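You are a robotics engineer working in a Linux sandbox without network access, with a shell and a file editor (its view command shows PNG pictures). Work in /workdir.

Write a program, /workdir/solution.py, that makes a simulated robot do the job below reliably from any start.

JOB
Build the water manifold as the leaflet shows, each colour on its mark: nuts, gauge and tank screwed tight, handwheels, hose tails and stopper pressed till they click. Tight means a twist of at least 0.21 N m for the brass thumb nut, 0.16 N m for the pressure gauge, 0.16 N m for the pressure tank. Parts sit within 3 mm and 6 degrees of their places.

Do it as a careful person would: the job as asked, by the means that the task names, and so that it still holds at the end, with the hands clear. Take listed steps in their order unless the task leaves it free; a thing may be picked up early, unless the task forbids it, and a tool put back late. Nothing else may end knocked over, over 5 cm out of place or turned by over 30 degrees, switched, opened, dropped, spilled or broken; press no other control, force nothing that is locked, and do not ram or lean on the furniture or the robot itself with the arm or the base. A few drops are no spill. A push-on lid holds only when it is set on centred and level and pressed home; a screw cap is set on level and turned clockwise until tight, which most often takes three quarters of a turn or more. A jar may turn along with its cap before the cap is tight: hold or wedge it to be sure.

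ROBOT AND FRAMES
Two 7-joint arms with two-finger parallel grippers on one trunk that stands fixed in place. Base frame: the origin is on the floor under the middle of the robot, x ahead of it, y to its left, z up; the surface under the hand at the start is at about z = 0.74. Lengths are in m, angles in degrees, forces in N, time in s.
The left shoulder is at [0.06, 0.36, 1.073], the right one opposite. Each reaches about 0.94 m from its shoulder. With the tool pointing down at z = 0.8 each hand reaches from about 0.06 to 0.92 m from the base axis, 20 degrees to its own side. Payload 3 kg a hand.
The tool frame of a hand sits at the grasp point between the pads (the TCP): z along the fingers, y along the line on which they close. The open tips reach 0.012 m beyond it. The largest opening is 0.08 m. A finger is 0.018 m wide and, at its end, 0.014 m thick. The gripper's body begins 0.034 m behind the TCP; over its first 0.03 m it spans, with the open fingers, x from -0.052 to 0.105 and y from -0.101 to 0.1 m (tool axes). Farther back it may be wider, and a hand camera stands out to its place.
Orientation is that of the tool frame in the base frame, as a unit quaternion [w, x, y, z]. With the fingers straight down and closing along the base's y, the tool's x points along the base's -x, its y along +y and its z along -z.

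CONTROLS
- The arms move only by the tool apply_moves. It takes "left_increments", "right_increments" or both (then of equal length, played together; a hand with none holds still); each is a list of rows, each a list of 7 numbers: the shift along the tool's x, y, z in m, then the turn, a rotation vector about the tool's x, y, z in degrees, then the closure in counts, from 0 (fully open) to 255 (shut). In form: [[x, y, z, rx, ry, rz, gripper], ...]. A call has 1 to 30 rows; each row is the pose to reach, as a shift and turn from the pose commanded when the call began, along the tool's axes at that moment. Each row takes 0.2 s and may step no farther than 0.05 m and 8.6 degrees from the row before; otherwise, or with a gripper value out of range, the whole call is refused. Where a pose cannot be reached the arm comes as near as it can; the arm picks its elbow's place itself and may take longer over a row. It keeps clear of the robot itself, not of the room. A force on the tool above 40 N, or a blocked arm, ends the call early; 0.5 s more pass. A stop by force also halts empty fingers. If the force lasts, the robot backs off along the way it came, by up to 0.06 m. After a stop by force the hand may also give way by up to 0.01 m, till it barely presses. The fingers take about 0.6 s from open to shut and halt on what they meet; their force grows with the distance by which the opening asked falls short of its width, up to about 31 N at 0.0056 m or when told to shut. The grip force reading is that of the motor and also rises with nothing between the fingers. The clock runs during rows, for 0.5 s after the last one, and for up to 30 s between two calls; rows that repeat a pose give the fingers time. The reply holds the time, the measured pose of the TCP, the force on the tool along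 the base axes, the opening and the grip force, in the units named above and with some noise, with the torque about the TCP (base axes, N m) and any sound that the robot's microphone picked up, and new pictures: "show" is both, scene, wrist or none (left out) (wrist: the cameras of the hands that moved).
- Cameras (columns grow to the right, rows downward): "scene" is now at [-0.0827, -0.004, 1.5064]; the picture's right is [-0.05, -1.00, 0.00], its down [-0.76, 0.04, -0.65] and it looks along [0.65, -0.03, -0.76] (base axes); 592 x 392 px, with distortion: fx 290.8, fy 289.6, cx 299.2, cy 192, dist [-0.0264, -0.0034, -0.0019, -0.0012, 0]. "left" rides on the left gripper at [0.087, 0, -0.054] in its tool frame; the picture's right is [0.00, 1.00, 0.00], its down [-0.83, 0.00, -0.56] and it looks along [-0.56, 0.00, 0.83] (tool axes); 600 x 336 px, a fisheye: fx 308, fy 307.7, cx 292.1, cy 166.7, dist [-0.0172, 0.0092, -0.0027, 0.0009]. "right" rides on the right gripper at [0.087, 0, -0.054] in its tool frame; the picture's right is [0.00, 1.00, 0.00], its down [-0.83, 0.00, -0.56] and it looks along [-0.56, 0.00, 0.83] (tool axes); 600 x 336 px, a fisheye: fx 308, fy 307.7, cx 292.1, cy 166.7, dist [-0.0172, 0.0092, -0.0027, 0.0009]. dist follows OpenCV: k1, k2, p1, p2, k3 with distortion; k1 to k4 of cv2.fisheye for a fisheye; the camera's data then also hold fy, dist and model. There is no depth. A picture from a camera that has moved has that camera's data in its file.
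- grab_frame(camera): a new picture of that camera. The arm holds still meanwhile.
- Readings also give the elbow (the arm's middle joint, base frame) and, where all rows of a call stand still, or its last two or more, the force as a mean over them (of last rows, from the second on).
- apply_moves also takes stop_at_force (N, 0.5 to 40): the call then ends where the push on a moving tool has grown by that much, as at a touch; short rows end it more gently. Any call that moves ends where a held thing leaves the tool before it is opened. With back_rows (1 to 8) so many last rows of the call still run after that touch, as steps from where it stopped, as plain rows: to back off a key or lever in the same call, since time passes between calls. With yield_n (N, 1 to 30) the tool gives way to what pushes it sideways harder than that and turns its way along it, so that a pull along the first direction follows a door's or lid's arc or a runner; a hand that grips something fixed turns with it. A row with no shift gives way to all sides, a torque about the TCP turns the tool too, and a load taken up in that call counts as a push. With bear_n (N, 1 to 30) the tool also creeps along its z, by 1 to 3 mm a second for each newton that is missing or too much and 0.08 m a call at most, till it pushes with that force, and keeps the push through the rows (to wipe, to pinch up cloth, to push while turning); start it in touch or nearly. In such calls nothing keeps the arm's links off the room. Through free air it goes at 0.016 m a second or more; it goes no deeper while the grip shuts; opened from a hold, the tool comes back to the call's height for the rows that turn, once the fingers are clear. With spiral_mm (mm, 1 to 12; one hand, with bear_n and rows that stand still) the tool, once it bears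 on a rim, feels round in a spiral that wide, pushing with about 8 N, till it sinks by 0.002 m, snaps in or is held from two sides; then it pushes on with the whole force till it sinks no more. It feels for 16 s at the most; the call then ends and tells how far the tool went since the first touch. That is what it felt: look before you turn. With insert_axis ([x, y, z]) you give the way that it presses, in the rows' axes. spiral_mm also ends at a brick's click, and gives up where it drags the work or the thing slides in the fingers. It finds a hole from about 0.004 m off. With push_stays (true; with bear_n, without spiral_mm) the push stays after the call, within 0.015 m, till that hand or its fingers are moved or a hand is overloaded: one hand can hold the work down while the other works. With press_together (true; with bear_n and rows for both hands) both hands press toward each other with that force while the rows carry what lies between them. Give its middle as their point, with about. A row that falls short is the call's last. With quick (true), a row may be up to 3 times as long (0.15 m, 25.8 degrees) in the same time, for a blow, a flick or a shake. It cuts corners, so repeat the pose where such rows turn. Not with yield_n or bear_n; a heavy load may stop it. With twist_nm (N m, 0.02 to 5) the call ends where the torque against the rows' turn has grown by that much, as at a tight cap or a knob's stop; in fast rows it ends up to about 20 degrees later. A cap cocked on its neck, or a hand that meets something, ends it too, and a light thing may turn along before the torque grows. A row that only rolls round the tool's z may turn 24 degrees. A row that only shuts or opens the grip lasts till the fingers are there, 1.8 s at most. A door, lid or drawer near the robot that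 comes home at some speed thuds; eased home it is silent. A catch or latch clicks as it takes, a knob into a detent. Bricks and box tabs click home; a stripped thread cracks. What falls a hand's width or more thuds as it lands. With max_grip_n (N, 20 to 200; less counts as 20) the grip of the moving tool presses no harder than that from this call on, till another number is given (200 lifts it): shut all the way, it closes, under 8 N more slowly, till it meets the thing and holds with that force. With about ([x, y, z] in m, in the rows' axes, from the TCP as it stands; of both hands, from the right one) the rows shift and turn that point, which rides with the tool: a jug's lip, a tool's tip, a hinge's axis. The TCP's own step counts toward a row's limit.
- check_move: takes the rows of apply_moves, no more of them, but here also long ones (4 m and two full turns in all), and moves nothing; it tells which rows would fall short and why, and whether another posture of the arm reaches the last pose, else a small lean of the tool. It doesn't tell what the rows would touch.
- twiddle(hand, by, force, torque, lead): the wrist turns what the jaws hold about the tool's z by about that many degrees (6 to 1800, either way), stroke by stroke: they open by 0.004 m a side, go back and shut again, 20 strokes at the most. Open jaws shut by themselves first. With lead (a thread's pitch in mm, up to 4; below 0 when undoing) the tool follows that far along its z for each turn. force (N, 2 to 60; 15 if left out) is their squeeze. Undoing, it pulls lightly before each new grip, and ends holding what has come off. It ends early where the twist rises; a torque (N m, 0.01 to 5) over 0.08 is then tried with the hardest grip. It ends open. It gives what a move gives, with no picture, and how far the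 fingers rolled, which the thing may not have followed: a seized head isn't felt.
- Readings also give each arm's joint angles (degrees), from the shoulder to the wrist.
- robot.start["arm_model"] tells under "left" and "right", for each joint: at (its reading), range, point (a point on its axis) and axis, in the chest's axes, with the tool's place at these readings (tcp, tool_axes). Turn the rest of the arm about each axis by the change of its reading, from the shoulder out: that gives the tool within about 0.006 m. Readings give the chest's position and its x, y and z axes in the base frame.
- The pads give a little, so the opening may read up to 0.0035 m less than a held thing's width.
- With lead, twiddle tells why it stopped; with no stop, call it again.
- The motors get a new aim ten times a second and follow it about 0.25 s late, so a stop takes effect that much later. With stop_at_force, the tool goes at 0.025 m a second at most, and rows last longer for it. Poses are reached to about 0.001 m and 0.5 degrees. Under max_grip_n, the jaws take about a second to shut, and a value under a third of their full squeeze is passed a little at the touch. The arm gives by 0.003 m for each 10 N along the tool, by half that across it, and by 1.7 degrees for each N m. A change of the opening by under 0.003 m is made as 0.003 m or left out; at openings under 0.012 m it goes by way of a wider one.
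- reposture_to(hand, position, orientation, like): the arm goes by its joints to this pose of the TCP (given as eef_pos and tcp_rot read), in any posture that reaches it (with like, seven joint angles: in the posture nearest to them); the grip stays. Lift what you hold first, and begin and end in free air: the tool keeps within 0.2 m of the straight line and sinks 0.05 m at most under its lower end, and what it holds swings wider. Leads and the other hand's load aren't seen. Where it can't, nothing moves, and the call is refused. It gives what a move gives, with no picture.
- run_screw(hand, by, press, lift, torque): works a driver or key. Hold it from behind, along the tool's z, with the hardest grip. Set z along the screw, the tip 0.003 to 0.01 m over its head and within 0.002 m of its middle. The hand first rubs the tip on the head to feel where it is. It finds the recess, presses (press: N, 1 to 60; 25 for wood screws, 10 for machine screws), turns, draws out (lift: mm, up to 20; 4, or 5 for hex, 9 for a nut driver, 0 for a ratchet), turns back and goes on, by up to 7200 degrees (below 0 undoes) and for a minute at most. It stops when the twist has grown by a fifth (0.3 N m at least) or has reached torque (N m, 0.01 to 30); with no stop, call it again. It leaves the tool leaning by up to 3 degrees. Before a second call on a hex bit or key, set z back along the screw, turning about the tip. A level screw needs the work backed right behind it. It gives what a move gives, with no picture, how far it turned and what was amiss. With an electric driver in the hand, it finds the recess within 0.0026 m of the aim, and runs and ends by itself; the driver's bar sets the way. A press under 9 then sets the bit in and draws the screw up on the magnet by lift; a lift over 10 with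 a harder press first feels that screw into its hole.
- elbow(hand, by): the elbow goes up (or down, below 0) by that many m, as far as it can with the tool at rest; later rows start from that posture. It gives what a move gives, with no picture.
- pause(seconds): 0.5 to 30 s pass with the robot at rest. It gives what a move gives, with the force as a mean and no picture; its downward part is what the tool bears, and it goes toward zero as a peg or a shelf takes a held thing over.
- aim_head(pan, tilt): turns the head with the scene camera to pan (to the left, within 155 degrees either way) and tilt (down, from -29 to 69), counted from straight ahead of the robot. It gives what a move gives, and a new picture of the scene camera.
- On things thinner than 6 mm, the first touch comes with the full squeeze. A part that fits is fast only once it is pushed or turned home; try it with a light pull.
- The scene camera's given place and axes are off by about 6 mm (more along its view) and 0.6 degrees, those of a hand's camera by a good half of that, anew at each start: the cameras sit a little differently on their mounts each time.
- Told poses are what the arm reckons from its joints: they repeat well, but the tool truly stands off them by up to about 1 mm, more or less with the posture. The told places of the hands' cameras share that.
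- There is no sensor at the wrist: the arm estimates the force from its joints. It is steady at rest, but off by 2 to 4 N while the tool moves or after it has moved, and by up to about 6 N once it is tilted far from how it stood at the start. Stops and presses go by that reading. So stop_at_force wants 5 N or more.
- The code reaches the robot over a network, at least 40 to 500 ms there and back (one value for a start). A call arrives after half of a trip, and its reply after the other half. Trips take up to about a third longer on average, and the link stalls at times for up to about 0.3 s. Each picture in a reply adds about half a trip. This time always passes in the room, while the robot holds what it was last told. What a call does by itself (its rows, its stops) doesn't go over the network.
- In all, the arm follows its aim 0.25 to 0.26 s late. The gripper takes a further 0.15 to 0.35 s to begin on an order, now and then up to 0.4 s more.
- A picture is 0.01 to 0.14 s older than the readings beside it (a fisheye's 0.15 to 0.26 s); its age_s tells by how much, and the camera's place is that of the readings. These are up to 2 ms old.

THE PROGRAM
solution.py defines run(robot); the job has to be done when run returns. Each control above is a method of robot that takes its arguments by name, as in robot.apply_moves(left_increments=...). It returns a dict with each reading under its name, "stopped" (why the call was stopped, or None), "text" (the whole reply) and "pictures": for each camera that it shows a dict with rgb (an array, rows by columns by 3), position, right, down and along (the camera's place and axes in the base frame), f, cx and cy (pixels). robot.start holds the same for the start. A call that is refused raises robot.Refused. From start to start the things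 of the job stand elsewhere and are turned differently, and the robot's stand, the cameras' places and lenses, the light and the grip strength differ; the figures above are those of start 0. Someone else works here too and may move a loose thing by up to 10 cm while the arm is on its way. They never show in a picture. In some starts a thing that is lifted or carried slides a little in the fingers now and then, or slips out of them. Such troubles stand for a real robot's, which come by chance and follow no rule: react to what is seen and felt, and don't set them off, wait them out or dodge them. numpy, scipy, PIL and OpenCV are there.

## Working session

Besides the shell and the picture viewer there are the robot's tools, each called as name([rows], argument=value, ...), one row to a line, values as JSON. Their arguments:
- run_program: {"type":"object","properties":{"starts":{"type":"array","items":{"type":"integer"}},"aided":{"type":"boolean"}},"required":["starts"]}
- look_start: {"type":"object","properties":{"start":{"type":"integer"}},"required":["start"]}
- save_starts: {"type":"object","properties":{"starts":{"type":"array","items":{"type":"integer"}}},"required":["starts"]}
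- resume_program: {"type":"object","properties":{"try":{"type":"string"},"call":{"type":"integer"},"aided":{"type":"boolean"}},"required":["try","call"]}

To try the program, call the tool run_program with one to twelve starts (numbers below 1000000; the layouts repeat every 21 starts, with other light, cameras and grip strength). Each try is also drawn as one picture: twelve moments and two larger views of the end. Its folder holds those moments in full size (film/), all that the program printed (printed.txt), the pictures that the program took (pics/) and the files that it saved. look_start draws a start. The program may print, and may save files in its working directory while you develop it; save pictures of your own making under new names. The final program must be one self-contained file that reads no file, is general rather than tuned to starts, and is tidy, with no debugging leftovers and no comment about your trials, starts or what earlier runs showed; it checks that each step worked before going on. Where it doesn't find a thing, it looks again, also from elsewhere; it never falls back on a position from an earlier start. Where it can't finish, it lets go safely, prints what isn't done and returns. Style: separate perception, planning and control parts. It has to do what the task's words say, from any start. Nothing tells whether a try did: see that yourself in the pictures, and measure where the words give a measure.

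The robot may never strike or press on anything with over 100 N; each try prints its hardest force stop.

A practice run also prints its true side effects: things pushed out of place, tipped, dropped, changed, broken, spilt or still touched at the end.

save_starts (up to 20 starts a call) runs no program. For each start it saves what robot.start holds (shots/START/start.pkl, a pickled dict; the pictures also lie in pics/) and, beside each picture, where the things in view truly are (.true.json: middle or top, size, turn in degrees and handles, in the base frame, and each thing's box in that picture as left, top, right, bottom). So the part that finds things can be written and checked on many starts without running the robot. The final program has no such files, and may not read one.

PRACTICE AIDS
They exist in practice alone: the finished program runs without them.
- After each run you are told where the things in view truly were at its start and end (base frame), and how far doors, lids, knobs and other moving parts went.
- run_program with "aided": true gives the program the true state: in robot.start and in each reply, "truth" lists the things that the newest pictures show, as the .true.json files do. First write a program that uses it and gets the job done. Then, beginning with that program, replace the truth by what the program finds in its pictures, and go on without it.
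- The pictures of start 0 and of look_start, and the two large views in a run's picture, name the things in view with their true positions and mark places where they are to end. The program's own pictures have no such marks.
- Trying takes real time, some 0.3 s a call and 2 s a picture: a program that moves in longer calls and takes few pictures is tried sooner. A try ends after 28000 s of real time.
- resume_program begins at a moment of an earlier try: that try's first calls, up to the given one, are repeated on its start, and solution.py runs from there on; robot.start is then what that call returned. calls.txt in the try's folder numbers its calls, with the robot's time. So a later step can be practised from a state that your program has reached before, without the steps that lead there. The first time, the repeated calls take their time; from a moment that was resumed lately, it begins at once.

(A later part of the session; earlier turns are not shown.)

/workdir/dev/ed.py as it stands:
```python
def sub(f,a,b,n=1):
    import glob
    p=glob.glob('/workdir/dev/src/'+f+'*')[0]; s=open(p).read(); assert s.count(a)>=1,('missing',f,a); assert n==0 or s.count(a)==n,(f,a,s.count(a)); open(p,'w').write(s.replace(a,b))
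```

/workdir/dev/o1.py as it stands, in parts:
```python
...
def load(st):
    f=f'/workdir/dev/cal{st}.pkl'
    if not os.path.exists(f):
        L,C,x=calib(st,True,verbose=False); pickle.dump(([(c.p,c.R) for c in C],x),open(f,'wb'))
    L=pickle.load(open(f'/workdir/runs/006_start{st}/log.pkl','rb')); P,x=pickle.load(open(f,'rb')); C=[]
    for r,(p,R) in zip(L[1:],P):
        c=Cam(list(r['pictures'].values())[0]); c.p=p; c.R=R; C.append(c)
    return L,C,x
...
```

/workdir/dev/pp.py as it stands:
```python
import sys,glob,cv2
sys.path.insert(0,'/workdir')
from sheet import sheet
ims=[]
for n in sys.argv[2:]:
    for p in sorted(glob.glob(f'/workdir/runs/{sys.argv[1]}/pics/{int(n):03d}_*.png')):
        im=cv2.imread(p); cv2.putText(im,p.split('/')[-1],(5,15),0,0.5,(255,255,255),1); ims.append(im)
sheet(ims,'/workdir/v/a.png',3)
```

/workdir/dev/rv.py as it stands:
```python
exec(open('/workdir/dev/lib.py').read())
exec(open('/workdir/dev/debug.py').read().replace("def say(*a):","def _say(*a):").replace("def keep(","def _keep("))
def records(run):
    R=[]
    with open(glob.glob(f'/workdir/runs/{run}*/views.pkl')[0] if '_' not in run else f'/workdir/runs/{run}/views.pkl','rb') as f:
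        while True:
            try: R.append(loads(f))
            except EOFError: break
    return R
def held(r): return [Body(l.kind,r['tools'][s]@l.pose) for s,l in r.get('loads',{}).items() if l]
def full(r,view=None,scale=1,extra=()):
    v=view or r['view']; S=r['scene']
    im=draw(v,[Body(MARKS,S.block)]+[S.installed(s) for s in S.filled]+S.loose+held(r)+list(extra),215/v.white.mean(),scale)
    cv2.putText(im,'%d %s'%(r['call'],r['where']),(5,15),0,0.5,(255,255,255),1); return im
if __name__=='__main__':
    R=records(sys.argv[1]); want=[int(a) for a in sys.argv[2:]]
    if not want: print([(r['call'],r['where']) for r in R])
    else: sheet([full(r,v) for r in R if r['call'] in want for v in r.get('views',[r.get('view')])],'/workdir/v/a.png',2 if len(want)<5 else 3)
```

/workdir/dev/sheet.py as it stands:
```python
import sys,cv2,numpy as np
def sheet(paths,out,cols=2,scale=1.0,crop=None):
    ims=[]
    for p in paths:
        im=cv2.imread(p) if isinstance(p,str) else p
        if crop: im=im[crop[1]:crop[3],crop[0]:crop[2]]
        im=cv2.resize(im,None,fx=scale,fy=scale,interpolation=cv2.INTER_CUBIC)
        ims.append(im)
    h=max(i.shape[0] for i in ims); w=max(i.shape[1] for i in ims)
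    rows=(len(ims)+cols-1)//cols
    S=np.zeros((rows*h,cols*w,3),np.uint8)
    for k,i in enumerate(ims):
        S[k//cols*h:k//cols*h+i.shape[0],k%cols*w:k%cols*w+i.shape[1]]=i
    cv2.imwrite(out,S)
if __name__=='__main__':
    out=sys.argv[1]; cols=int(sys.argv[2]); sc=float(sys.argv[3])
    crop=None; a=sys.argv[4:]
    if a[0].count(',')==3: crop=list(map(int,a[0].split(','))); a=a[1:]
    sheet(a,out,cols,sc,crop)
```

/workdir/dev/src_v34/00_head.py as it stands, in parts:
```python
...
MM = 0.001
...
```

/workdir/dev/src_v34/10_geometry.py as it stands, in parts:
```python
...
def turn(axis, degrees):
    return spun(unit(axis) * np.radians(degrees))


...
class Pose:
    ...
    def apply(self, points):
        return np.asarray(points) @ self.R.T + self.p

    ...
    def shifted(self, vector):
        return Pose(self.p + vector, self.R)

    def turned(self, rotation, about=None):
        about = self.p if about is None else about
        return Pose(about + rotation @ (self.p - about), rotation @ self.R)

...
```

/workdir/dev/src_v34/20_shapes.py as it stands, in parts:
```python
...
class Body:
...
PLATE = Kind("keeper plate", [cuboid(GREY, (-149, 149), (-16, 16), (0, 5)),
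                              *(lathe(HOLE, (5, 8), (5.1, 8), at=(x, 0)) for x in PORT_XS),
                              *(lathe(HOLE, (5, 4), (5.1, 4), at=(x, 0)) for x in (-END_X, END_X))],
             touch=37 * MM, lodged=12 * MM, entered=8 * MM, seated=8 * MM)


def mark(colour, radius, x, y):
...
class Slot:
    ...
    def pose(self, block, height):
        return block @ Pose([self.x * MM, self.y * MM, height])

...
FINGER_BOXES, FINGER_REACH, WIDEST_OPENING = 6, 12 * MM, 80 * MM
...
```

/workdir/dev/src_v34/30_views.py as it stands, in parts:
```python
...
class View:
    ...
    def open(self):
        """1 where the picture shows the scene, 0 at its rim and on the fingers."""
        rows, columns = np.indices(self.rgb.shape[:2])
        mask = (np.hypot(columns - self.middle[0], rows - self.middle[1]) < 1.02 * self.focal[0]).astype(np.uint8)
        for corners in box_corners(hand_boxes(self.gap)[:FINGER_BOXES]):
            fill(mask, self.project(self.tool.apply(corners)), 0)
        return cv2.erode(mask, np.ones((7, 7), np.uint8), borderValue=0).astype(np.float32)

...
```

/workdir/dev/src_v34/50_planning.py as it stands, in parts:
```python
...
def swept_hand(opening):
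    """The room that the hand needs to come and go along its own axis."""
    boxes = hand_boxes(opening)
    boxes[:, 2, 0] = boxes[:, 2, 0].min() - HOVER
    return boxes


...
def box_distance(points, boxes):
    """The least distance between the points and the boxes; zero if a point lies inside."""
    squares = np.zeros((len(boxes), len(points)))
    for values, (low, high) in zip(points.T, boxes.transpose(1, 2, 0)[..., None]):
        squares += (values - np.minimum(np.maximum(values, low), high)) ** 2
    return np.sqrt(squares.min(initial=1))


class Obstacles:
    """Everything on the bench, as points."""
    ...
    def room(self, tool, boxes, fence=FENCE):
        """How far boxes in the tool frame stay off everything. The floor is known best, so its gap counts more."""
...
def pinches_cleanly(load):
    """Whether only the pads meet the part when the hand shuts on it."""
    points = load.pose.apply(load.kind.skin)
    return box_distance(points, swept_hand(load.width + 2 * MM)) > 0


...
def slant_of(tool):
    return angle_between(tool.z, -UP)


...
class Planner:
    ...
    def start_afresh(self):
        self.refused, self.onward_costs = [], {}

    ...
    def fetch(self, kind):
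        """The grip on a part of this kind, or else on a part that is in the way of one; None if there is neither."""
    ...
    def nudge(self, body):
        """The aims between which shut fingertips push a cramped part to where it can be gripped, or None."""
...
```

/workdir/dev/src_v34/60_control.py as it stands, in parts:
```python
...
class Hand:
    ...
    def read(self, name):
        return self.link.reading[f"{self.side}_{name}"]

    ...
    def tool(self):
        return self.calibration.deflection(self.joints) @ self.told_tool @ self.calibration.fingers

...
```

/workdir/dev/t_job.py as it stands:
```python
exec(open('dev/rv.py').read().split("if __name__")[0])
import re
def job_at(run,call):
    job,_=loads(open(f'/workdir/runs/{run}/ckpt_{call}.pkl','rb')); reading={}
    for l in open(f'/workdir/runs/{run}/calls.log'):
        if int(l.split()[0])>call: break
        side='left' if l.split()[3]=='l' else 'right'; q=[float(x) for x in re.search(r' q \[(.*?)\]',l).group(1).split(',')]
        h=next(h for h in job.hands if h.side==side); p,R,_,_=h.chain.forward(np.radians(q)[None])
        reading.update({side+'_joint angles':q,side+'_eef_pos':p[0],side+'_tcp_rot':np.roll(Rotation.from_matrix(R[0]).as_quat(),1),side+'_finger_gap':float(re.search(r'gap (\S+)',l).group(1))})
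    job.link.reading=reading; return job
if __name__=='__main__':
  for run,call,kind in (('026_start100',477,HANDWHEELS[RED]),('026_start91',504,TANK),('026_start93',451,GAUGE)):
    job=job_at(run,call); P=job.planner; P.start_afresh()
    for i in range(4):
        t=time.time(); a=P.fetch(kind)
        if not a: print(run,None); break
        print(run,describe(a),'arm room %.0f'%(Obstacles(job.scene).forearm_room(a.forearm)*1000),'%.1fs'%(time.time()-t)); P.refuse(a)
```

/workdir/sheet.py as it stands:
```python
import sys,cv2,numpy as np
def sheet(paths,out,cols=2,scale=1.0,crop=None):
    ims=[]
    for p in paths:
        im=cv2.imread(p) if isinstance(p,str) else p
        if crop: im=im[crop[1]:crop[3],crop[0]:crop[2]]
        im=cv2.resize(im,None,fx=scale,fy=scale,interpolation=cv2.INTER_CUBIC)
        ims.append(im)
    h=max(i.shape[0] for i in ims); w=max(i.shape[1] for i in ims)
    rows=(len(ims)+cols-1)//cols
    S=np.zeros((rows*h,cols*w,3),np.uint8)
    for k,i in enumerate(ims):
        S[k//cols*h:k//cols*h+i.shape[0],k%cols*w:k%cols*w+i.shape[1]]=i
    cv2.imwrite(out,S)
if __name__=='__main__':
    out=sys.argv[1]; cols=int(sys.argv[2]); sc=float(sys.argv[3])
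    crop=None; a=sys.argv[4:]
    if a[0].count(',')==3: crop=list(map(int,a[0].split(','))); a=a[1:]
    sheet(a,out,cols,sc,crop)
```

View /workdir/v/a.png

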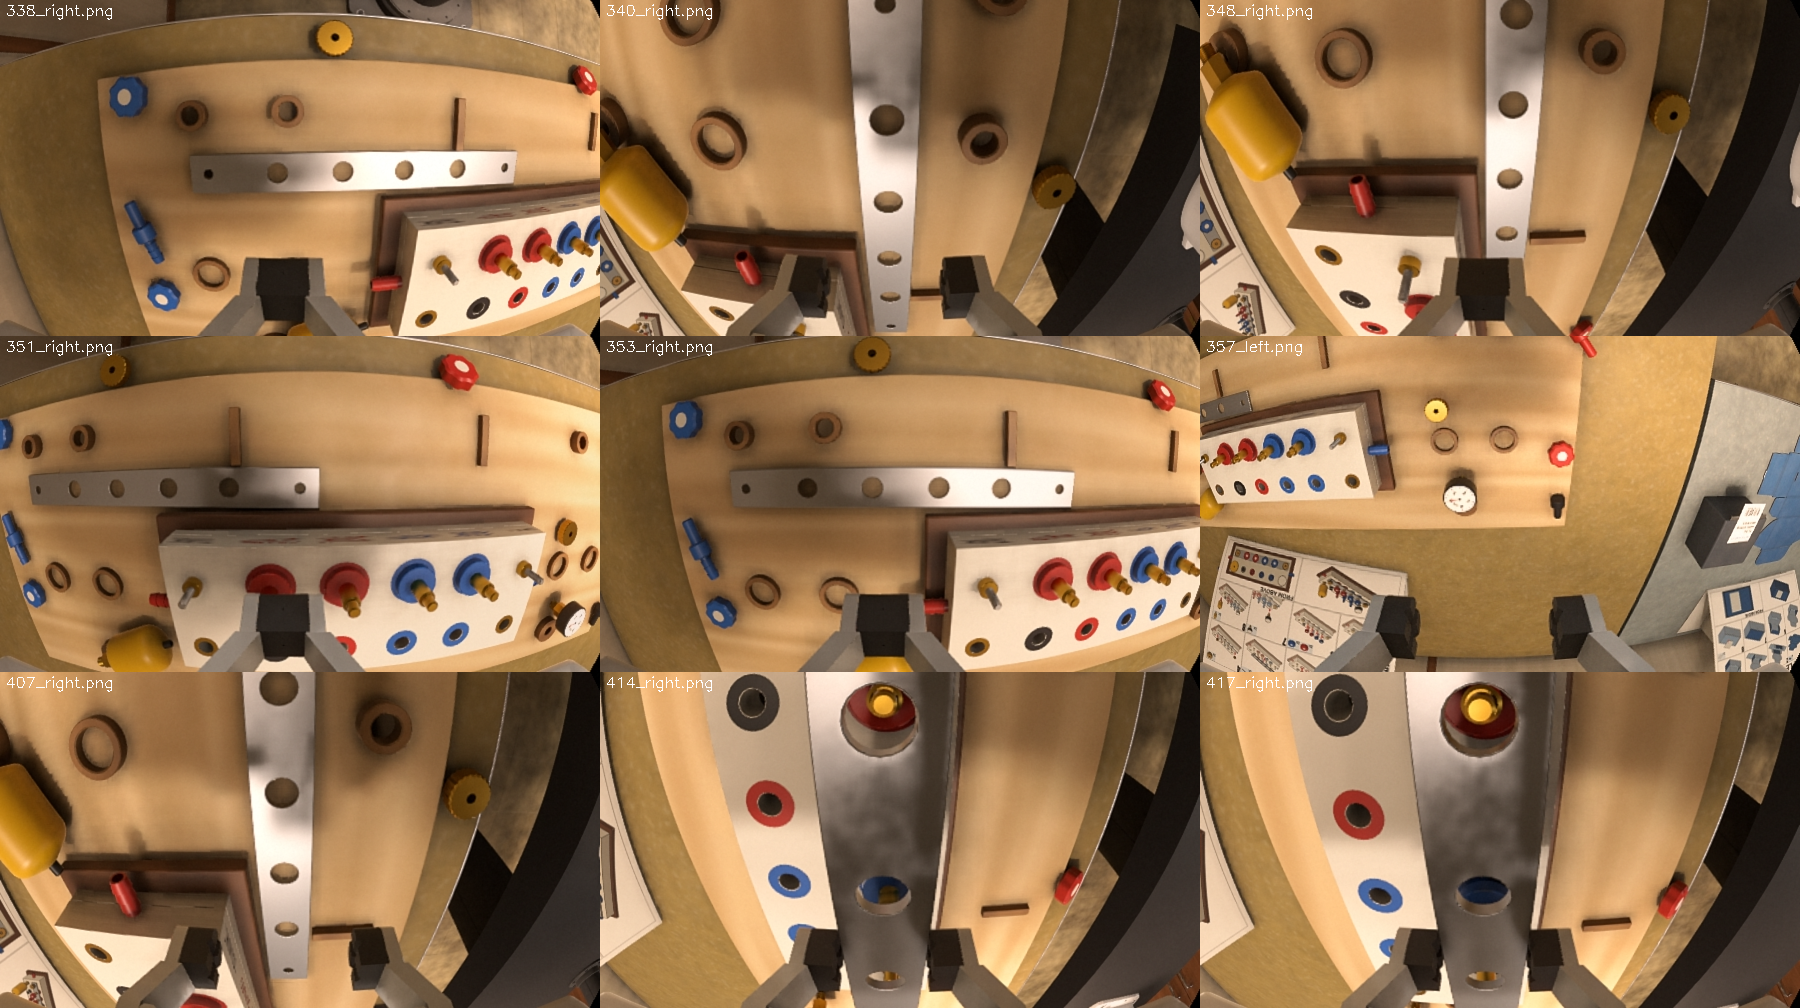

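```bash
cd /workdir; for x in 023_start25:433 024_start55:308 026_start100:158 026_start95:342 030_start127:161 032_start144:578 032_start150:383 033_start155:270 033_start159:198 033_start163:125; do r=${x%:*}; c=${x#*:}; echo "== $x"; awk -v c=$c '$1>=c-14 && $1<=c+12 && (/ pick /||/ aim /||/confirm/)' runs/$r/log.txt | cut -c1-150; awk -v c=$c '$1>=c-3 && $1<=c' runs/$r/calls.log | grep -o "gap [0-9.]*" | tr '\n' ' '; echo; done
```

```text
== 023_start25:433
 424   977 aim L red handwheel t0 y127 (0.472 0.090 0.764) spin -60 tilt 0 open 49 cost 5
 428   986 confirm red handwheel ag 0.76 share 1.00 shift [ 0.75 -0.47  0.01]
 428   986 pick L red handwheel t0 y-72 (0.473 0.089 0.764) spin -60 tilt 0 open 49 cost 3
 438  1002 aim L red handwheel t0 y16 (0.528 0.133 0.764) spin -15 tilt 0 open 49 cost 4
 440  1007 confirm red handwheel ag 0.79 share 0.99 shift [-0.21  0.33  0.  ]
 440  1007 pick L red handwheel t0 y-39 (0.528 0.134 0.764) spin -15 tilt 0 open 49 cost 3
gap 0.0496 gap 0.0496 gap 0.0 gap 0.0492 
== 024_start55:308
 295   628 aim L  (0.558 -0.170 0.849) spin 10 tilt 0 open 0 cost 6
 301   640 aim L red hose tail t89 y-123 (0.489 0.246 0.768) spin -123 tilt 0 open 36 cost 33
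 303   650 confirm red hose tail ag 0.98 share 0.99 shift [ 0.08 -0.09 -0.01]
 303   650 pick L red hose tail t90 y-123 (0.490 0.246 0.768) spin -123 tilt 0 open 36 cost 30
 313   667 aim L red hose tail t90 y-119 (0.533 0.189 0.769) spin -119 tilt 15 open 28 cost 40
 315   679 confirm red hose tail ag 0.98 share 0.99 shift [ 0.06 -0.29  0.  ]
 315   679 pick L red hose tail t90 y-119 (0.534 0.188 0.768) spin -119 tilt 15 open 21 cost 45
 320   689 aim L  (0.469 0.000 0.950) spin -90 tilt 45 open 22 cost 0
gap 0.036 gap 0.036 gap 0.0 gap 0.036 
== 026_start100:158
 147   295 aim R  (0.413 -0.025 0.824) spin 90 tilt 0 open 0 cost 2
 149   297 aim L thumb nut t0 y9 (0.477 0.351 0.764) spin -0 tilt 0 open 45 cost 4
 153   304 confirm thumb nut ag 0.76 share 0.83 shift [ 0.19 -0.22 -0.01]
 153   304 pick L thumb nut t0 y-5 (0.477 0.351 0.764) spin 0 tilt 0 open 45 cost 3
 163   320 aim L thumb nut t0 y-27 (0.544 0.304 0.764) spin 30 tilt 0 open 45 cost 3
 165   325 confirm thumb nut ag 0.80 share 0.88 shift [-0.01 -0.14 -0.01]
 165   325 pick L thumb nut t0 y55 (0.544 0.303 0.764) spin 30 tilt 0 open 45 cost 3
 170   334 aim L  (0.414 0.108 0.833) spin 20 tilt 0 open 43 cost 1
gap 0.0447 gap 0.0447 gap 0.0 gap 0.0442 
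== 026_start95:342
 333   735 aim R blue hose tail t89 y-146 (0.416 -0.376 0.765) spin 34 tilt 21 open 28 cost 35
 337   754 confirm blue hose tail ag 0.97 share 0.98 shift [-0.05 -0.06 -0.  ]
 337   754 pick R blue hose tail t90 y-146 (0.415 -0.377 0.767) spin 34 tilt 20 open 28 cost 34
 347   772 aim R blue hose tail t90 y-146 (0.415 -0.377 0.766) spin -146 tilt 20 open 28 cost 36
 352   790 confirm blue hose tail ag 0.98 share 0.97 shift [ 0.22 -0.63 -0.02]
 352   790 pick R blue hose tail t89 y-146 (0.416 -0.378 0.766) spin -146 tilt 19 open 28 cost 35
gap 0.0271 gap 0.0271 gap 0.0193 gap 0.0274 
== 030_start127:161
 154   277 aim R thumb nut t0 y18 (0.561 -0.382 0.764) spin -0 tilt 0 open 45 cost 6
 156   282 confirm thumb nut ag 0.89 share 0.93 shift [-0.23 -0.25 -0.01]
 156   282 pick R thumb nut t0 y16 (0.561 -0.382 0.764) spin -0 tilt 0 open 45 cost 6
 166   297 aim R thumb nut t0 y29 (0.592 -0.347 0.764) spin 60 tilt 0 open 45 cost 6
 168   305 confirm thumb nut ag 0.88 share 0.92 shift [-0.21 -0.11 -0.01]
 168   305 pick R thumb nut t0 y68 (0.592 -0.347 0.764) spin 60 tilt 0 open 45 cost 5
 173   314 aim R  (0.549 0.156 0.833) spin 60 tilt 0 open 43 cost 7
gap 0.0445 gap 0.0445 gap 0.0 gap 0.0448 
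== 032_start144:578
 564  1250 aim L  (0.427 -0.081 0.854) spin 40 tilt 0 open 0 cost 4
 570  1262 aim L red handwheel t0 y78 (0.439 0.280 0.764) spin 75 tilt 0 open 49 cost 6
 572  1268 confirm red handwheel ag 0.82 share 0.98 shift [-1.96  2.04  0.01]
 572  1268 pick L red handwheel t0 y38 (0.437 0.282 0.764) spin 75 tilt 0 open 49 cost 5
 583  1284 aim L red handwheel t0 y-160 (0.398 0.238 0.764) spin -0 tilt 0 open 49 cost 5
 585  1290 confirm red handwheel ag 0.80 share 0.99 shift [-0.07  0.06  0.  ]
 585  1290 pick L red handwheel t0 y-39 (0.398 0.238 0.765) spin -0 tilt 0 open 49 cost 4
gap 0.049 gap 0.049 gap 0.0 gap 0.0497 
== 032_start150:383
 376   760 aim R thumb nut t0 y-72 (0.500 -0.270 0.764) spin 0 tilt 0 open 45 cost 2
 378   764 confirm thumb nut ag 1.00 share 0.90 shift [-0.3  -0.13 -0.01]
 378   764 pick R thumb nut t0 y-12 (0.499 -0.270 0.764) spin 0 tilt 0 open 45 cost 2
 388   779 aim R thumb nut t0 y-170 (0.479 -0.348 0.764) spin 75 tilt 0 open 45 cost 4
 390   784 confirm thumb nut ag 0.78 share 0.89 shift [-0.56 -0.13 -0.01]
 390   784 pick R thumb nut t0 y78 (0.478 -0.348 0.764) spin 75 tilt 0 open 45 cost 3
gap 0.0447 gap 0.0447 gap 0.0 gap 0.0441 
== 033_start155:270
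 263   570 aim R blue hose tail t88 y-166 (0.383 -0.425 0.766) spin -166 tilt 22 open 36 cost 36
 265   583 confirm blue hose tail ag 0.86 share 0.98 shift [-0.21 -0.19 -0.  ]
 265   583 pick R blue hose tail t89 y-166 (0.382 -0.426 0.766) spin -166 tilt 21 open 36 cost 35
 275   601 aim R blue hose tail t90 y-161 (0.474 -0.394 0.766) spin 19 tilt 20 open 28 cost 33
 277   616 confirm blue hose tail ag 0.87 share 0.97 shift [ 0.51  0.11 -0.01]
 277   616 pick R blue hose tail t88 y-161 (0.473 -0.397 0.767) spin -161 tilt 18 open 28 cost 33
gap 0.0376 gap 0.0376 gap 0.0 gap 0.036 
== 033_start159:198
 189   414 aim R thumb nut t0 y52 (0.459 -0.241 0.766) spin 30 tilt 0 open 45 cost 3
 193   422 confirm thumb nut ag 0.97 share 0.90 shift [-0.01 -0.02 -0.01]
 193   422 pick R thumb nut t0 y34 (0.459 -0.241 0.766) spin 30 tilt 0 open 45 cost 2
 203   440 aim R thumb nut t0 y-93 (0.377 -0.295 0.764) spin 75 tilt 0 open 45 cost 3
 205   446 confirm thumb nut ag 0.81 share 0.84 shift [-0.52 -0.24 -0.01]
 205   446 pick R thumb nut t0 y77 (0.376 -0.296 0.764) spin 75 tilt 0 open 45 cost 2
 210   456 aim R  (0.478 -0.142 0.833) spin 158 tilt 0 open 43 cost 2
gap 0.0448 gap 0.0448 gap 0.0 gap 0.0444 
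== 033_start163:125
 111   207 aim R blue cartridge t81 y-90 (0.552 -0.144 0.765) spin 180 tilt 1 open 73 cost 1
 116   216 aim L blue cartridge t81 y-90 (0.556 -0.125 0.769) spin -90 tilt 0 open 39 cost 38
 120   227 confirm blue cartridge ag 0.93 share 0.96 shift [0.03 0.01 0.  ]
 120   227 pick L blue cartridge t81 y-91 (0.553 -0.127 0.768) spin -91 tilt 0 open 39 cost 38
 132   247 aim L blue cartridge t81 y-91 (0.556 -0.127 0.769) spin -94 tilt 15 open 32 cost 50
 136   257 confirm blue cartridge ag 0.92 share 0.88 shift [-0.21  0.49 -0.02]
 136   257 pick L blue cartridge t81 y-92 (0.555 -0.125 0.771) spin -94 tilt 15 open 32 cost 40
gap 0.0391 gap 0.0391 gap 0.0288 gap 0.0386 
```

```bash
cd /workdir; export OMP_NUM_THREADS=1; python3 - <<'E'
exec(open('/workdir/dev/ed.py').read())
sub('50','''    """Whether only the pads meet the part when the hand shuts on it."""
    points = load.pose.apply(load.kind.skin)
''','''    """Whether only the pads meet the part when the hand shuts on it, and neither of them passes over the plate."""
    if load.kind is PLATE and load.pose.apply(PLATE.solids[0].corners)[:, 2].mean() > PLATE_DEPTH - lean_of(load):
        return False
    points = load.pose.apply(load.kind.skin)
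''')
E
python3 - <<'E'
exec(open('/workdir/dev/ed.py').read())
sub('50','''    if load.kind is PLATE and load.pose.apply(PLATE.solids[0].corners)[:, 2].mean() > PLATE_DEPTH - lean_of(load):
''','''    if load.kind is PLATE and load.pose.apply(PLATE_EDGES)[:, 2].max() > FINGER_REACH - 2.4 * MM:
''')
sub('20','''             touch=37 * MM, lodged=12 * MM, entered=8 * MM, seated=8 * MM)
''','''             touch=37 * MM, lodged=12 * MM, entered=8 * MM, seated=8 * MM)
PLATE_EDGES = np.array([(0, -16, 5), (0, 16, 5)]) * MM
''')
E
cat > /tmp/z4.py <<'E'
exec(open('/workdir/dev/t_job.py').read().split("if __name__")[0])
new=pinches_cleanly
def old(load):
    return box_distance(load.pose.apply(load.kind.skin), swept_hand(load.width + 2 * MM)) > 0
import os
for f in sorted(glob.glob('/workdir/runs/03[013]*/log.txt')+glob.glob('/workdir/runs/024_start57/log.txt')+glob.glob('/workdir/runs/026_start99/log.txt')+glob.glob('/workdir/runs/032_start144/log.txt')):
    run=f.split('/')[-2]
    m=[l for l in open(f) if '===== keeper plate' in l]
    if not m: continue
    call=int(m[0].split()[0])
    if not os.path.exists(f'/workdir/runs/{run}/ckpt_{call}.pkl'): continue
    try: job=job_at(run,call)
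    except Exception as e: print(run,'ERR',e); continue
    P=job.planner; out=[]
    for fn in (old,new):
        pinches_cleanly=fn; P.start_afresh(); a=P.fetch(PLATE)
        out.append(a and '%s %s roll %2.0f depth %.1f open %.0f room %.1f cost %.1f'%(a.hand.side[0],a.body.kind.name[:6],slant_of(a.tool),a.load.pose.apply(PLATE_EDGES)[:,2].max()/MM,a.opening/MM,Obstacles(job.scene,a.body).room(a.tool,swept_hand(a.opening))/MM,a.cost))
    print(run,'|',out[0],'|',out[1],flush=True)
E
python3 /tmp/z4.py; grep -n "^LEAST_ROOM\|AMPLE_ROOM.*=" dev/src/50_planning.py | head -3
```

```text
7:LEAST_ROOM, AMPLE_ROOM, TRAVEL_ROOM = 2 * MM, 7 * MM, 15 * MMTraceback (most recent call last):
  File "/tmp/z4.py", line 1, in <module>
    exec(open('/workdir/dev/t_job.py').read().split("if __name__")[0])
    ~~~~^^^^^^^^^^^^^^^^^^^^^^^^^^^^^^^^^^^^^^^^^^^^^^^^^^^^^^^^^^^^^^
  File "<string>", line 1
    exec(open('dev/rv.py').read().split("
                                        ^
SyntaxError: unterminated string literal (detected at line 1)
```

```bash
cd /workdir; export OMP_NUM_THREADS=1; sed -i '1s/.*/exec(open("\/workdir\/dev\/t_job.py").read().rsplit("if __name__",1)[0])/' /tmp/z4.py; time python3 /tmp/z4.py
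```

```text
024_start57 | l keeper roll  7 depth 6.9 open 48 room 3.9 cost 16.5 | l keeper roll  7 depth 6.9 open 48 room 3.9 cost 16.5
026_start99 | l keeper roll  7 depth 6.9 open 48 room 4.1 cost 16.2 | l keeper roll  7 depth 6.9 open 48 room 4.1 cost 16.2
030_start126 | l keeper roll  7 depth 6.9 open 48 room 3.6 cost 12.6 | l keeper roll  7 depth 6.9 open 48 room 3.6 cost 12.6
030_start127 | l keeper roll  7 depth 8.9 open 48 room 5.2 cost 12.0 | l keeper roll  7 depth 8.9 open 48 room 5.2 cost 12.0
030_start128 | l keeper roll  0 depth 8.5 open 48 room 6.3 cost 9.7 | l keeper roll  0 depth 8.5 open 48 room 6.3 cost 9.7
030_start129 | l keeper roll  7 depth 6.9 open 48 room 4.3 cost 12.4 | l keeper roll  7 depth 6.9 open 48 room 4.3 cost 12.4
030_start130 | r keeper roll  7 depth 6.9 open 48 room 4.8 cost 11.6 | r keeper roll  7 depth 6.9 open 48 room 4.8 cost 11.6
031_start131 | l keeper roll  7 depth 6.9 open 48 room 3.7 cost 12.5 | l keeper roll  7 depth 6.9 open 48 room 3.7 cost 12.5
031_start136 | r keeper roll  7 depth 6.9 open 48 room 4.4 cost 12.0 | r keeper roll  7 depth 6.9 open 48 room 4.4 cost 12.0
031_start137 | r keeper roll  7 depth 6.9 open 48 room 3.8 cost 13.0 | r keeper roll  7 depth 6.9 open 48 room 3.8 cost 13.0
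031_start139 | r keeper roll  0 depth 3.0 open 48 room 7.4 cost 4.4 | r keeper roll  0 depth 3.0 open 48 room 7.4 cost 4.4
031_start140 | r keeper roll  7 depth 6.9 open 48 room 4.3 cost 12.1 | r keeper roll  7 depth 6.9 open 48 room 4.3 cost 12.1
031_start141 | r keeper roll  7 depth 6.9 open 48 room 4.5 cost 12.0 | r keeper roll  7 depth 6.9 open 48 room 4.5 cost 12.0
032_start144 | l keeper roll  7 depth 8.9 open 48 room 4.9 cost 15.5 | l keeper roll  7 depth 8.9 open 48 room 4.9 cost 15.5
033_start151 | r keeper roll  7 depth 6.9 open 48 room 4.7 cost 11.8 | r keeper roll  7 depth 6.9 open 48 room 4.7 cost 11.8
033_start153 | r keeper roll  7 depth 8.9 open 48 room 10.7 cost 11.1 | r keeper roll  7 depth 8.9 open 48 room 10.7 cost 11.1
033_start155 | l keeper roll  7 depth 6.9 open 48 room 3.5 cost 13.3 | l keeper roll  7 depth 6.9 open 48 room 3.5 cost 13.3
033_start156 | r keeper roll  7 depth 6.9 open 48 room 4.2 cost 11.9 | r keeper roll  7 depth 6.9 open 48 room 4.2 cost 11.9
033_start159 | l keeper roll  7 depth 6.9 open 48 room 3.9 cost 12.4 | l keeper roll  7 depth 6.9 open 48 room 3.9 cost 12.4
033_start163 | r keeper roll  7 depth 8.9 open 48 room 5.0 cost 13.0 | r keeper roll  7 depth 8.9 open 48 room 5.0 cost 13.0
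real	0m15.231s
user	0m14.415s
sys	0m0.314s
```

```bash
cd /workdir; export OMP_NUM_THREADS=1; cat > /tmp/z5.py <<'E'
exec(open("/workdir/dev/t_job.py").read().rsplit("if __name__",1)[0])
new=pinches_cleanly
def old(load):
    return box_distance(load.pose.apply(load.kind.skin), swept_hand(load.width + 2 * MM)) > 0
for run in ('024_start57','031_start141','030_start126'):
    f=f'/workdir/runs/{run}/log.txt'
    call=int([l for l in open(f) if '===== keeper plate' in l][0].split()[0])
    job=job_at(run,call); P=job.planner; pl=[b for b in job.scene.loose if b.kind is PLATE][0]; base=pl.pose
    for dx,dz,roll in ((0,0,0),(2,0,0),(4,0,0),(7,0,0),(12,0,0),(0,-1.5,0),(0,-3,0),(0,1.5,0),(0,0,2),(0,0,-2)):
        job.scene.loose.remove(pl); pl=Body(PLATE,base.shifted(np.array([dx,0,dz])*MM).turned(turn(base.x,roll))); job.scene.loose.append(pl)
        out=[]
        for fn in (old,new):
            pinches_cleanly=fn; P.start_afresh(); a=P.fetch(PLATE)
            if a: out.append('%s %s roll %2.0f depth %.1f open %.0f cost %.1f'%(a.hand.side[0],a.body.kind.name[:6],slant_of(a.tool),a.load.pose.apply(PLATE_EDGES)[:,2].max()/MM,a.opening/MM,a.cost))
            else:
                n=P.nudge(pl); out.append(n and 'nudge %s'%np.round((n[1].tool.p-n[0].tool.p)*1000))
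        print(run,dx,dz,roll,'z %.1f'%(base.p[2]*1000),'|',out[0],'|',out[1],flush=True)
E
time python3 /tmp/z5.py; sed -n 76,133p dev/src/50_planning.py
```

```text
024_start57 0 0 0 z 756.9 | l keeper roll  7 depth 6.9 open 48 cost 16.5 | l keeper roll  7 depth 6.9 open 48 cost 16.5
024_start57 2 0 0 z 756.9 | l keeper roll  7 depth 6.9 open 48 cost 17.1 | l keeper roll  7 depth 6.9 open 48 cost 17.1
024_start57 4 0 0 z 756.9 | l keeper roll  7 depth 6.9 open 48 cost 17.5 | l keeper roll  7 depth 6.9 open 48 cost 17.5
024_start57 7 0 0 z 756.9 | l keeper roll  7 depth 6.9 open 48 cost 19.1 | l keeper roll  7 depth 6.9 open 48 cost 19.1
024_start57 12 0 0 z 756.9 | l keeper roll  7 depth 6.9 open 48 cost 18.9 | l keeper roll  7 depth 6.9 open 48 cost 18.9
024_start57 0 -1.5 0 z 756.9 | l keeper roll  7 depth 8.9 open 48 cost 17.1 | l keeper roll  7 depth 8.9 open 48 cost 17.1
024_start57 0 -3 0 z 756.9 | l keeper roll  7 depth 10.4 open 48 cost 18.9 | l keeper roll  7 depth 8.9 open 41 cost 24.2
024_start57 0 1.5 0 z 756.9 | r keeper roll 12 depth 11.8 open 48 cost 14.9 | l keeper roll  7 depth 6.9 open 48 cost 15.3
024_start57 0 0 2 z 756.9 | r keeper roll 10 depth 11.8 open 48 cost 14.4 | l keeper roll  5 depth 6.9 open 48 cost 17.6
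024_start57 0 0 -2 z 756.9 | r keeper roll  9 depth 8.9 open 48 cost 11.9 | r keeper roll  9 depth 8.9 open 48 cost 11.9
031_start141 0 0 0 z 757.1 | r keeper roll  7 depth 6.9 open 48 cost 12.0 | r keeper roll  7 depth 6.9 open 48 cost 12.0
031_start141 2 0 0 z 757.1 | r keeper roll  7 depth 6.9 open 48 cost 13.5 | r keeper roll  7 depth 6.9 open 48 cost 13.5
031_start141 4 0 0 z 757.1 | r keeper roll  7 depth 6.9 open 48 cost 13.7 | r keeper roll  7 depth 6.9 open 48 cost 13.7
031_start141 7 0 0 z 757.1 | r keeper roll  7 depth 6.9 open 48 cost 15.3 | r keeper roll  7 depth 6.9 open 48 cost 15.3
031_start141 12 0 0 z 757.1 | r keeper roll  7 depth 6.9 open 48 cost 15.2 | r keeper roll  7 depth 6.9 open 48 cost 15.2
031_start141 0 -1.5 0 z 757.1 | r keeper roll  7 depth 8.9 open 48 cost 13.8 | r keeper roll  7 depth 8.9 open 48 cost 13.8
031_start141 0 -3 0 z 757.1 | r keeper roll  7 depth 10.4 open 48 cost 15.6 | r keeper roll  7 depth 8.9 open 41 cost 19.4
031_start141 0 1.5 0 z 757.1 | r keeper roll  7 depth 6.9 open 48 cost 12.1 | r keeper roll  7 depth 6.9 open 48 cost 12.1
031_start141 0 0 2 z 757.1 | r keeper roll 10 depth 11.8 open 48 cost 14.5 | r keeper roll  5 depth 6.9 open 48 cost 14.6
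031_start141 0 0 -2 z 757.1 | r keeper roll  9 depth 8.9 open 48 cost 11.7 | r keeper roll  9 depth 8.9 open 48 cost 11.7
030_start126 0 0 0 z 756.8 | l keeper roll  7 depth 6.9 open 48 cost 12.6 | l keeper roll  7 depth 6.9 open 48 cost 12.6
030_start126 2 0 0 z 756.8 | l keeper roll  7 depth 6.9 open 48 cost 12.9 | l keeper roll  7 depth 6.9 open 48 cost 12.9
030_start126 4 0 0 z 756.8 | l keeper roll  7 depth 6.9 open 48 cost 13.2 | l keeper roll  7 depth 6.9 open 48 cost 13.2
030_start126 7 0 0 z 756.8 | l keeper roll  7 depth 6.9 open 48 cost 14.7 | l keeper roll  7 depth 6.9 open 48 cost 14.7
030_start126 12 0 0 z 756.8 | l keeper roll  7 depth 6.9 open 48 cost 14.7 | l keeper roll  7 depth 6.9 open 48 cost 14.7
030_start126 0 -1.5 0 z 756.8 | l keeper roll  7 depth 8.9 open 48 cost 13.2 | l keeper roll  7 depth 8.9 open 48 cost 13.2
030_start126 0 -3 0 z 756.8 | l keeper roll  7 depth 10.4 open 48 cost 15.0 | l keeper roll  7 depth 8.9 open 37 cost 24.2
030_start126 0 1.5 0 z 756.8 | l keeper roll  7 depth 6.9 open 48 cost 11.5 | l keeper roll  7 depth 6.9 open 48 cost 11.5
030_start126 0 0 2 z 756.8 | l keeper roll 10 depth 11.8 open 48 cost 14.0 | l keeper roll  5 depth 6.9 open 48 cost 14.0
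030_start126 0 0 -2 z 756.8 | l keeper roll  9 depth 8.9 open 48 cost 11.8 | l keeper roll  9 depth 8.9 open 48 cost 11.8
    return boxes


def gripping_hand(width, opening):
    """The boxes of an open hand, and those of its fingers when they are shut on this width."""
    return np.vstack([hand_boxes(width)[:FINGER_BOXES], hand_boxes(opening)])


@cache
def hand_skin(width, opening):
    return np.vstack([cuboid(GREY, *box / MM, spacing=5 if i < 2 * FINGER_BOXES else 12).skin
                      for i, box in enumerate(gripping_hand(width, opening))])


def box_distance(points, boxes):
    """The least distance between the points and the boxes; zero if a point lies inside."""
    squares = np.zeros((len(boxes), len(points)))
    for values, (low, high) in zip(points.T, boxes.transpose(1, 2, 0)[..., None]):
        squares += (values - np.minimum(np.maximum(values, low), high)) ** 2
    return np.sqrt(squares.min(initial=1))


class Obstacles:
    """Everything on the bench, as points."""

    def __init__(self, scene, *without):
        self.scene = scene
        self.points = np.vstack([body.skin for body in scene.bodies(*without) + [Body(BOARD_RIM, scene.board)]])

    @property
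    def standing(self):
        return self.points[self.points[:, 2] > BOARD_TOP + MM]

    def room(self, tool, boxes, fence=FENCE):
        """How far boxes in the tool frame stay off everything. The floor is known best, so its gap counts more."""
        corners = tool.apply(box_corners(boxes).reshape(-1, 3))
        fenced = corners[(corners[:, 2] < 1.05) | (np.abs(corners[:, 1]) > 0.55)]
        bounds = min((corners[:, 2] - self.scene.floor(corners)).min(),
                     fence - np.abs(self.scene.board.local(fenced)[:, 0]).max(initial=0))
        if bounds < 0:
            return bounds
        near = ((self.points > corners.min(0) - TRAVEL_ROOM) & (self.points < corners.max(0) + TRAVEL_ROOM)).all(1)
        return min(3 * bounds, box_distance(tool.local(self.points[near]), boxes), TRAVEL_ROOM)

    def forearm_room(self, centres):
        """How far a forearm through these points stays off everything."""
        lowest = centres[:, 2].min()
        near = self.points[self.points[:, 2] > lowest - FOREARM_RADIUS - FOREARM_ROOM]
        return min(cdist(centres, near).min(initial=lowest - BOARD_TOP) - FOREARM_RADIUS, FOREARM_ROOM)


def lies_on(upper, lower):
    if norm(upper.centre - lower.centre) > upper.kind.radius + lower.kind.radius:
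        return False
    above, below = np.nonzero(cdist(upper.skin[:, :2], lower.skin[:, :2]) < 2 * MM)
    return len(above) > 20 and (upper.skin[above, 2] - lower.skin[below, 2]).mean() > 4 * MM


real	0m27.548s
user	0m27.374s
sys	0m0.097s
```

```bash
cd /workdir; ls runs/034_start200/pics | grep png | tail -22 | tr '\n' ' '; grep -h "slot pressure gauge" runs/02[3-9]*/log.txt runs/03*/log.txt | awk '{print $(NF-3)=="share"?"":"", $0}' | grep -o "share [-0-9.]*" | awk '{print $2}' | sort -n | tr '\n' ' '; python3 dev/pp.py 034_start200 $(ls runs/034_start200/pics | grep png | tail -14 | head -9 | cut -c1-3 | sed 's/^0*//')
```

```text
474_left.png 481_left.png 487_left.png 495_left.png 502_left.png 508_left.png 516_left.png 519_left.png 528_left.png 531_left.png 533_left.png 536_left.png 538_left.png 540_left.png 561_left.png 568_right.png 576_right.png 578_left.png 588_left.png 591_left.png 599_left.png 617_left.png 0.35 0.36 0.36 0.36 0.36 0.37 0.39 0.39 0.40 0.41 0.41 0.42 0.42 0.42 0.42 0.43 0.44 0.44 0.45 0.45 0.46 0.47 0.47 0.48 0.48 0.48 0.48 0.49 0.49 0.50 0.50 0.50 0.51 0.51 0.51 0.51 0.51 0.51 0.51 0.52 0.54 0.55 0.55 0.58 0.60 0.63 0.73 0.74 0.74 0.74 0.81 0.81 0.81 0.85 0.85 0.86 0.87 0.87 0.87 0.89 0.90 0.90 0.90 0.90 0.91 0.91 0.91 0.92 0.93 0.93 0.93 0.94 0.94 0.94 0.94 0.94 0.94 0.94 0.95 0.95 0.95 0.95 0.95 0.95 0.95 0.96 0.96 0.96 0.97 0.97 
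```

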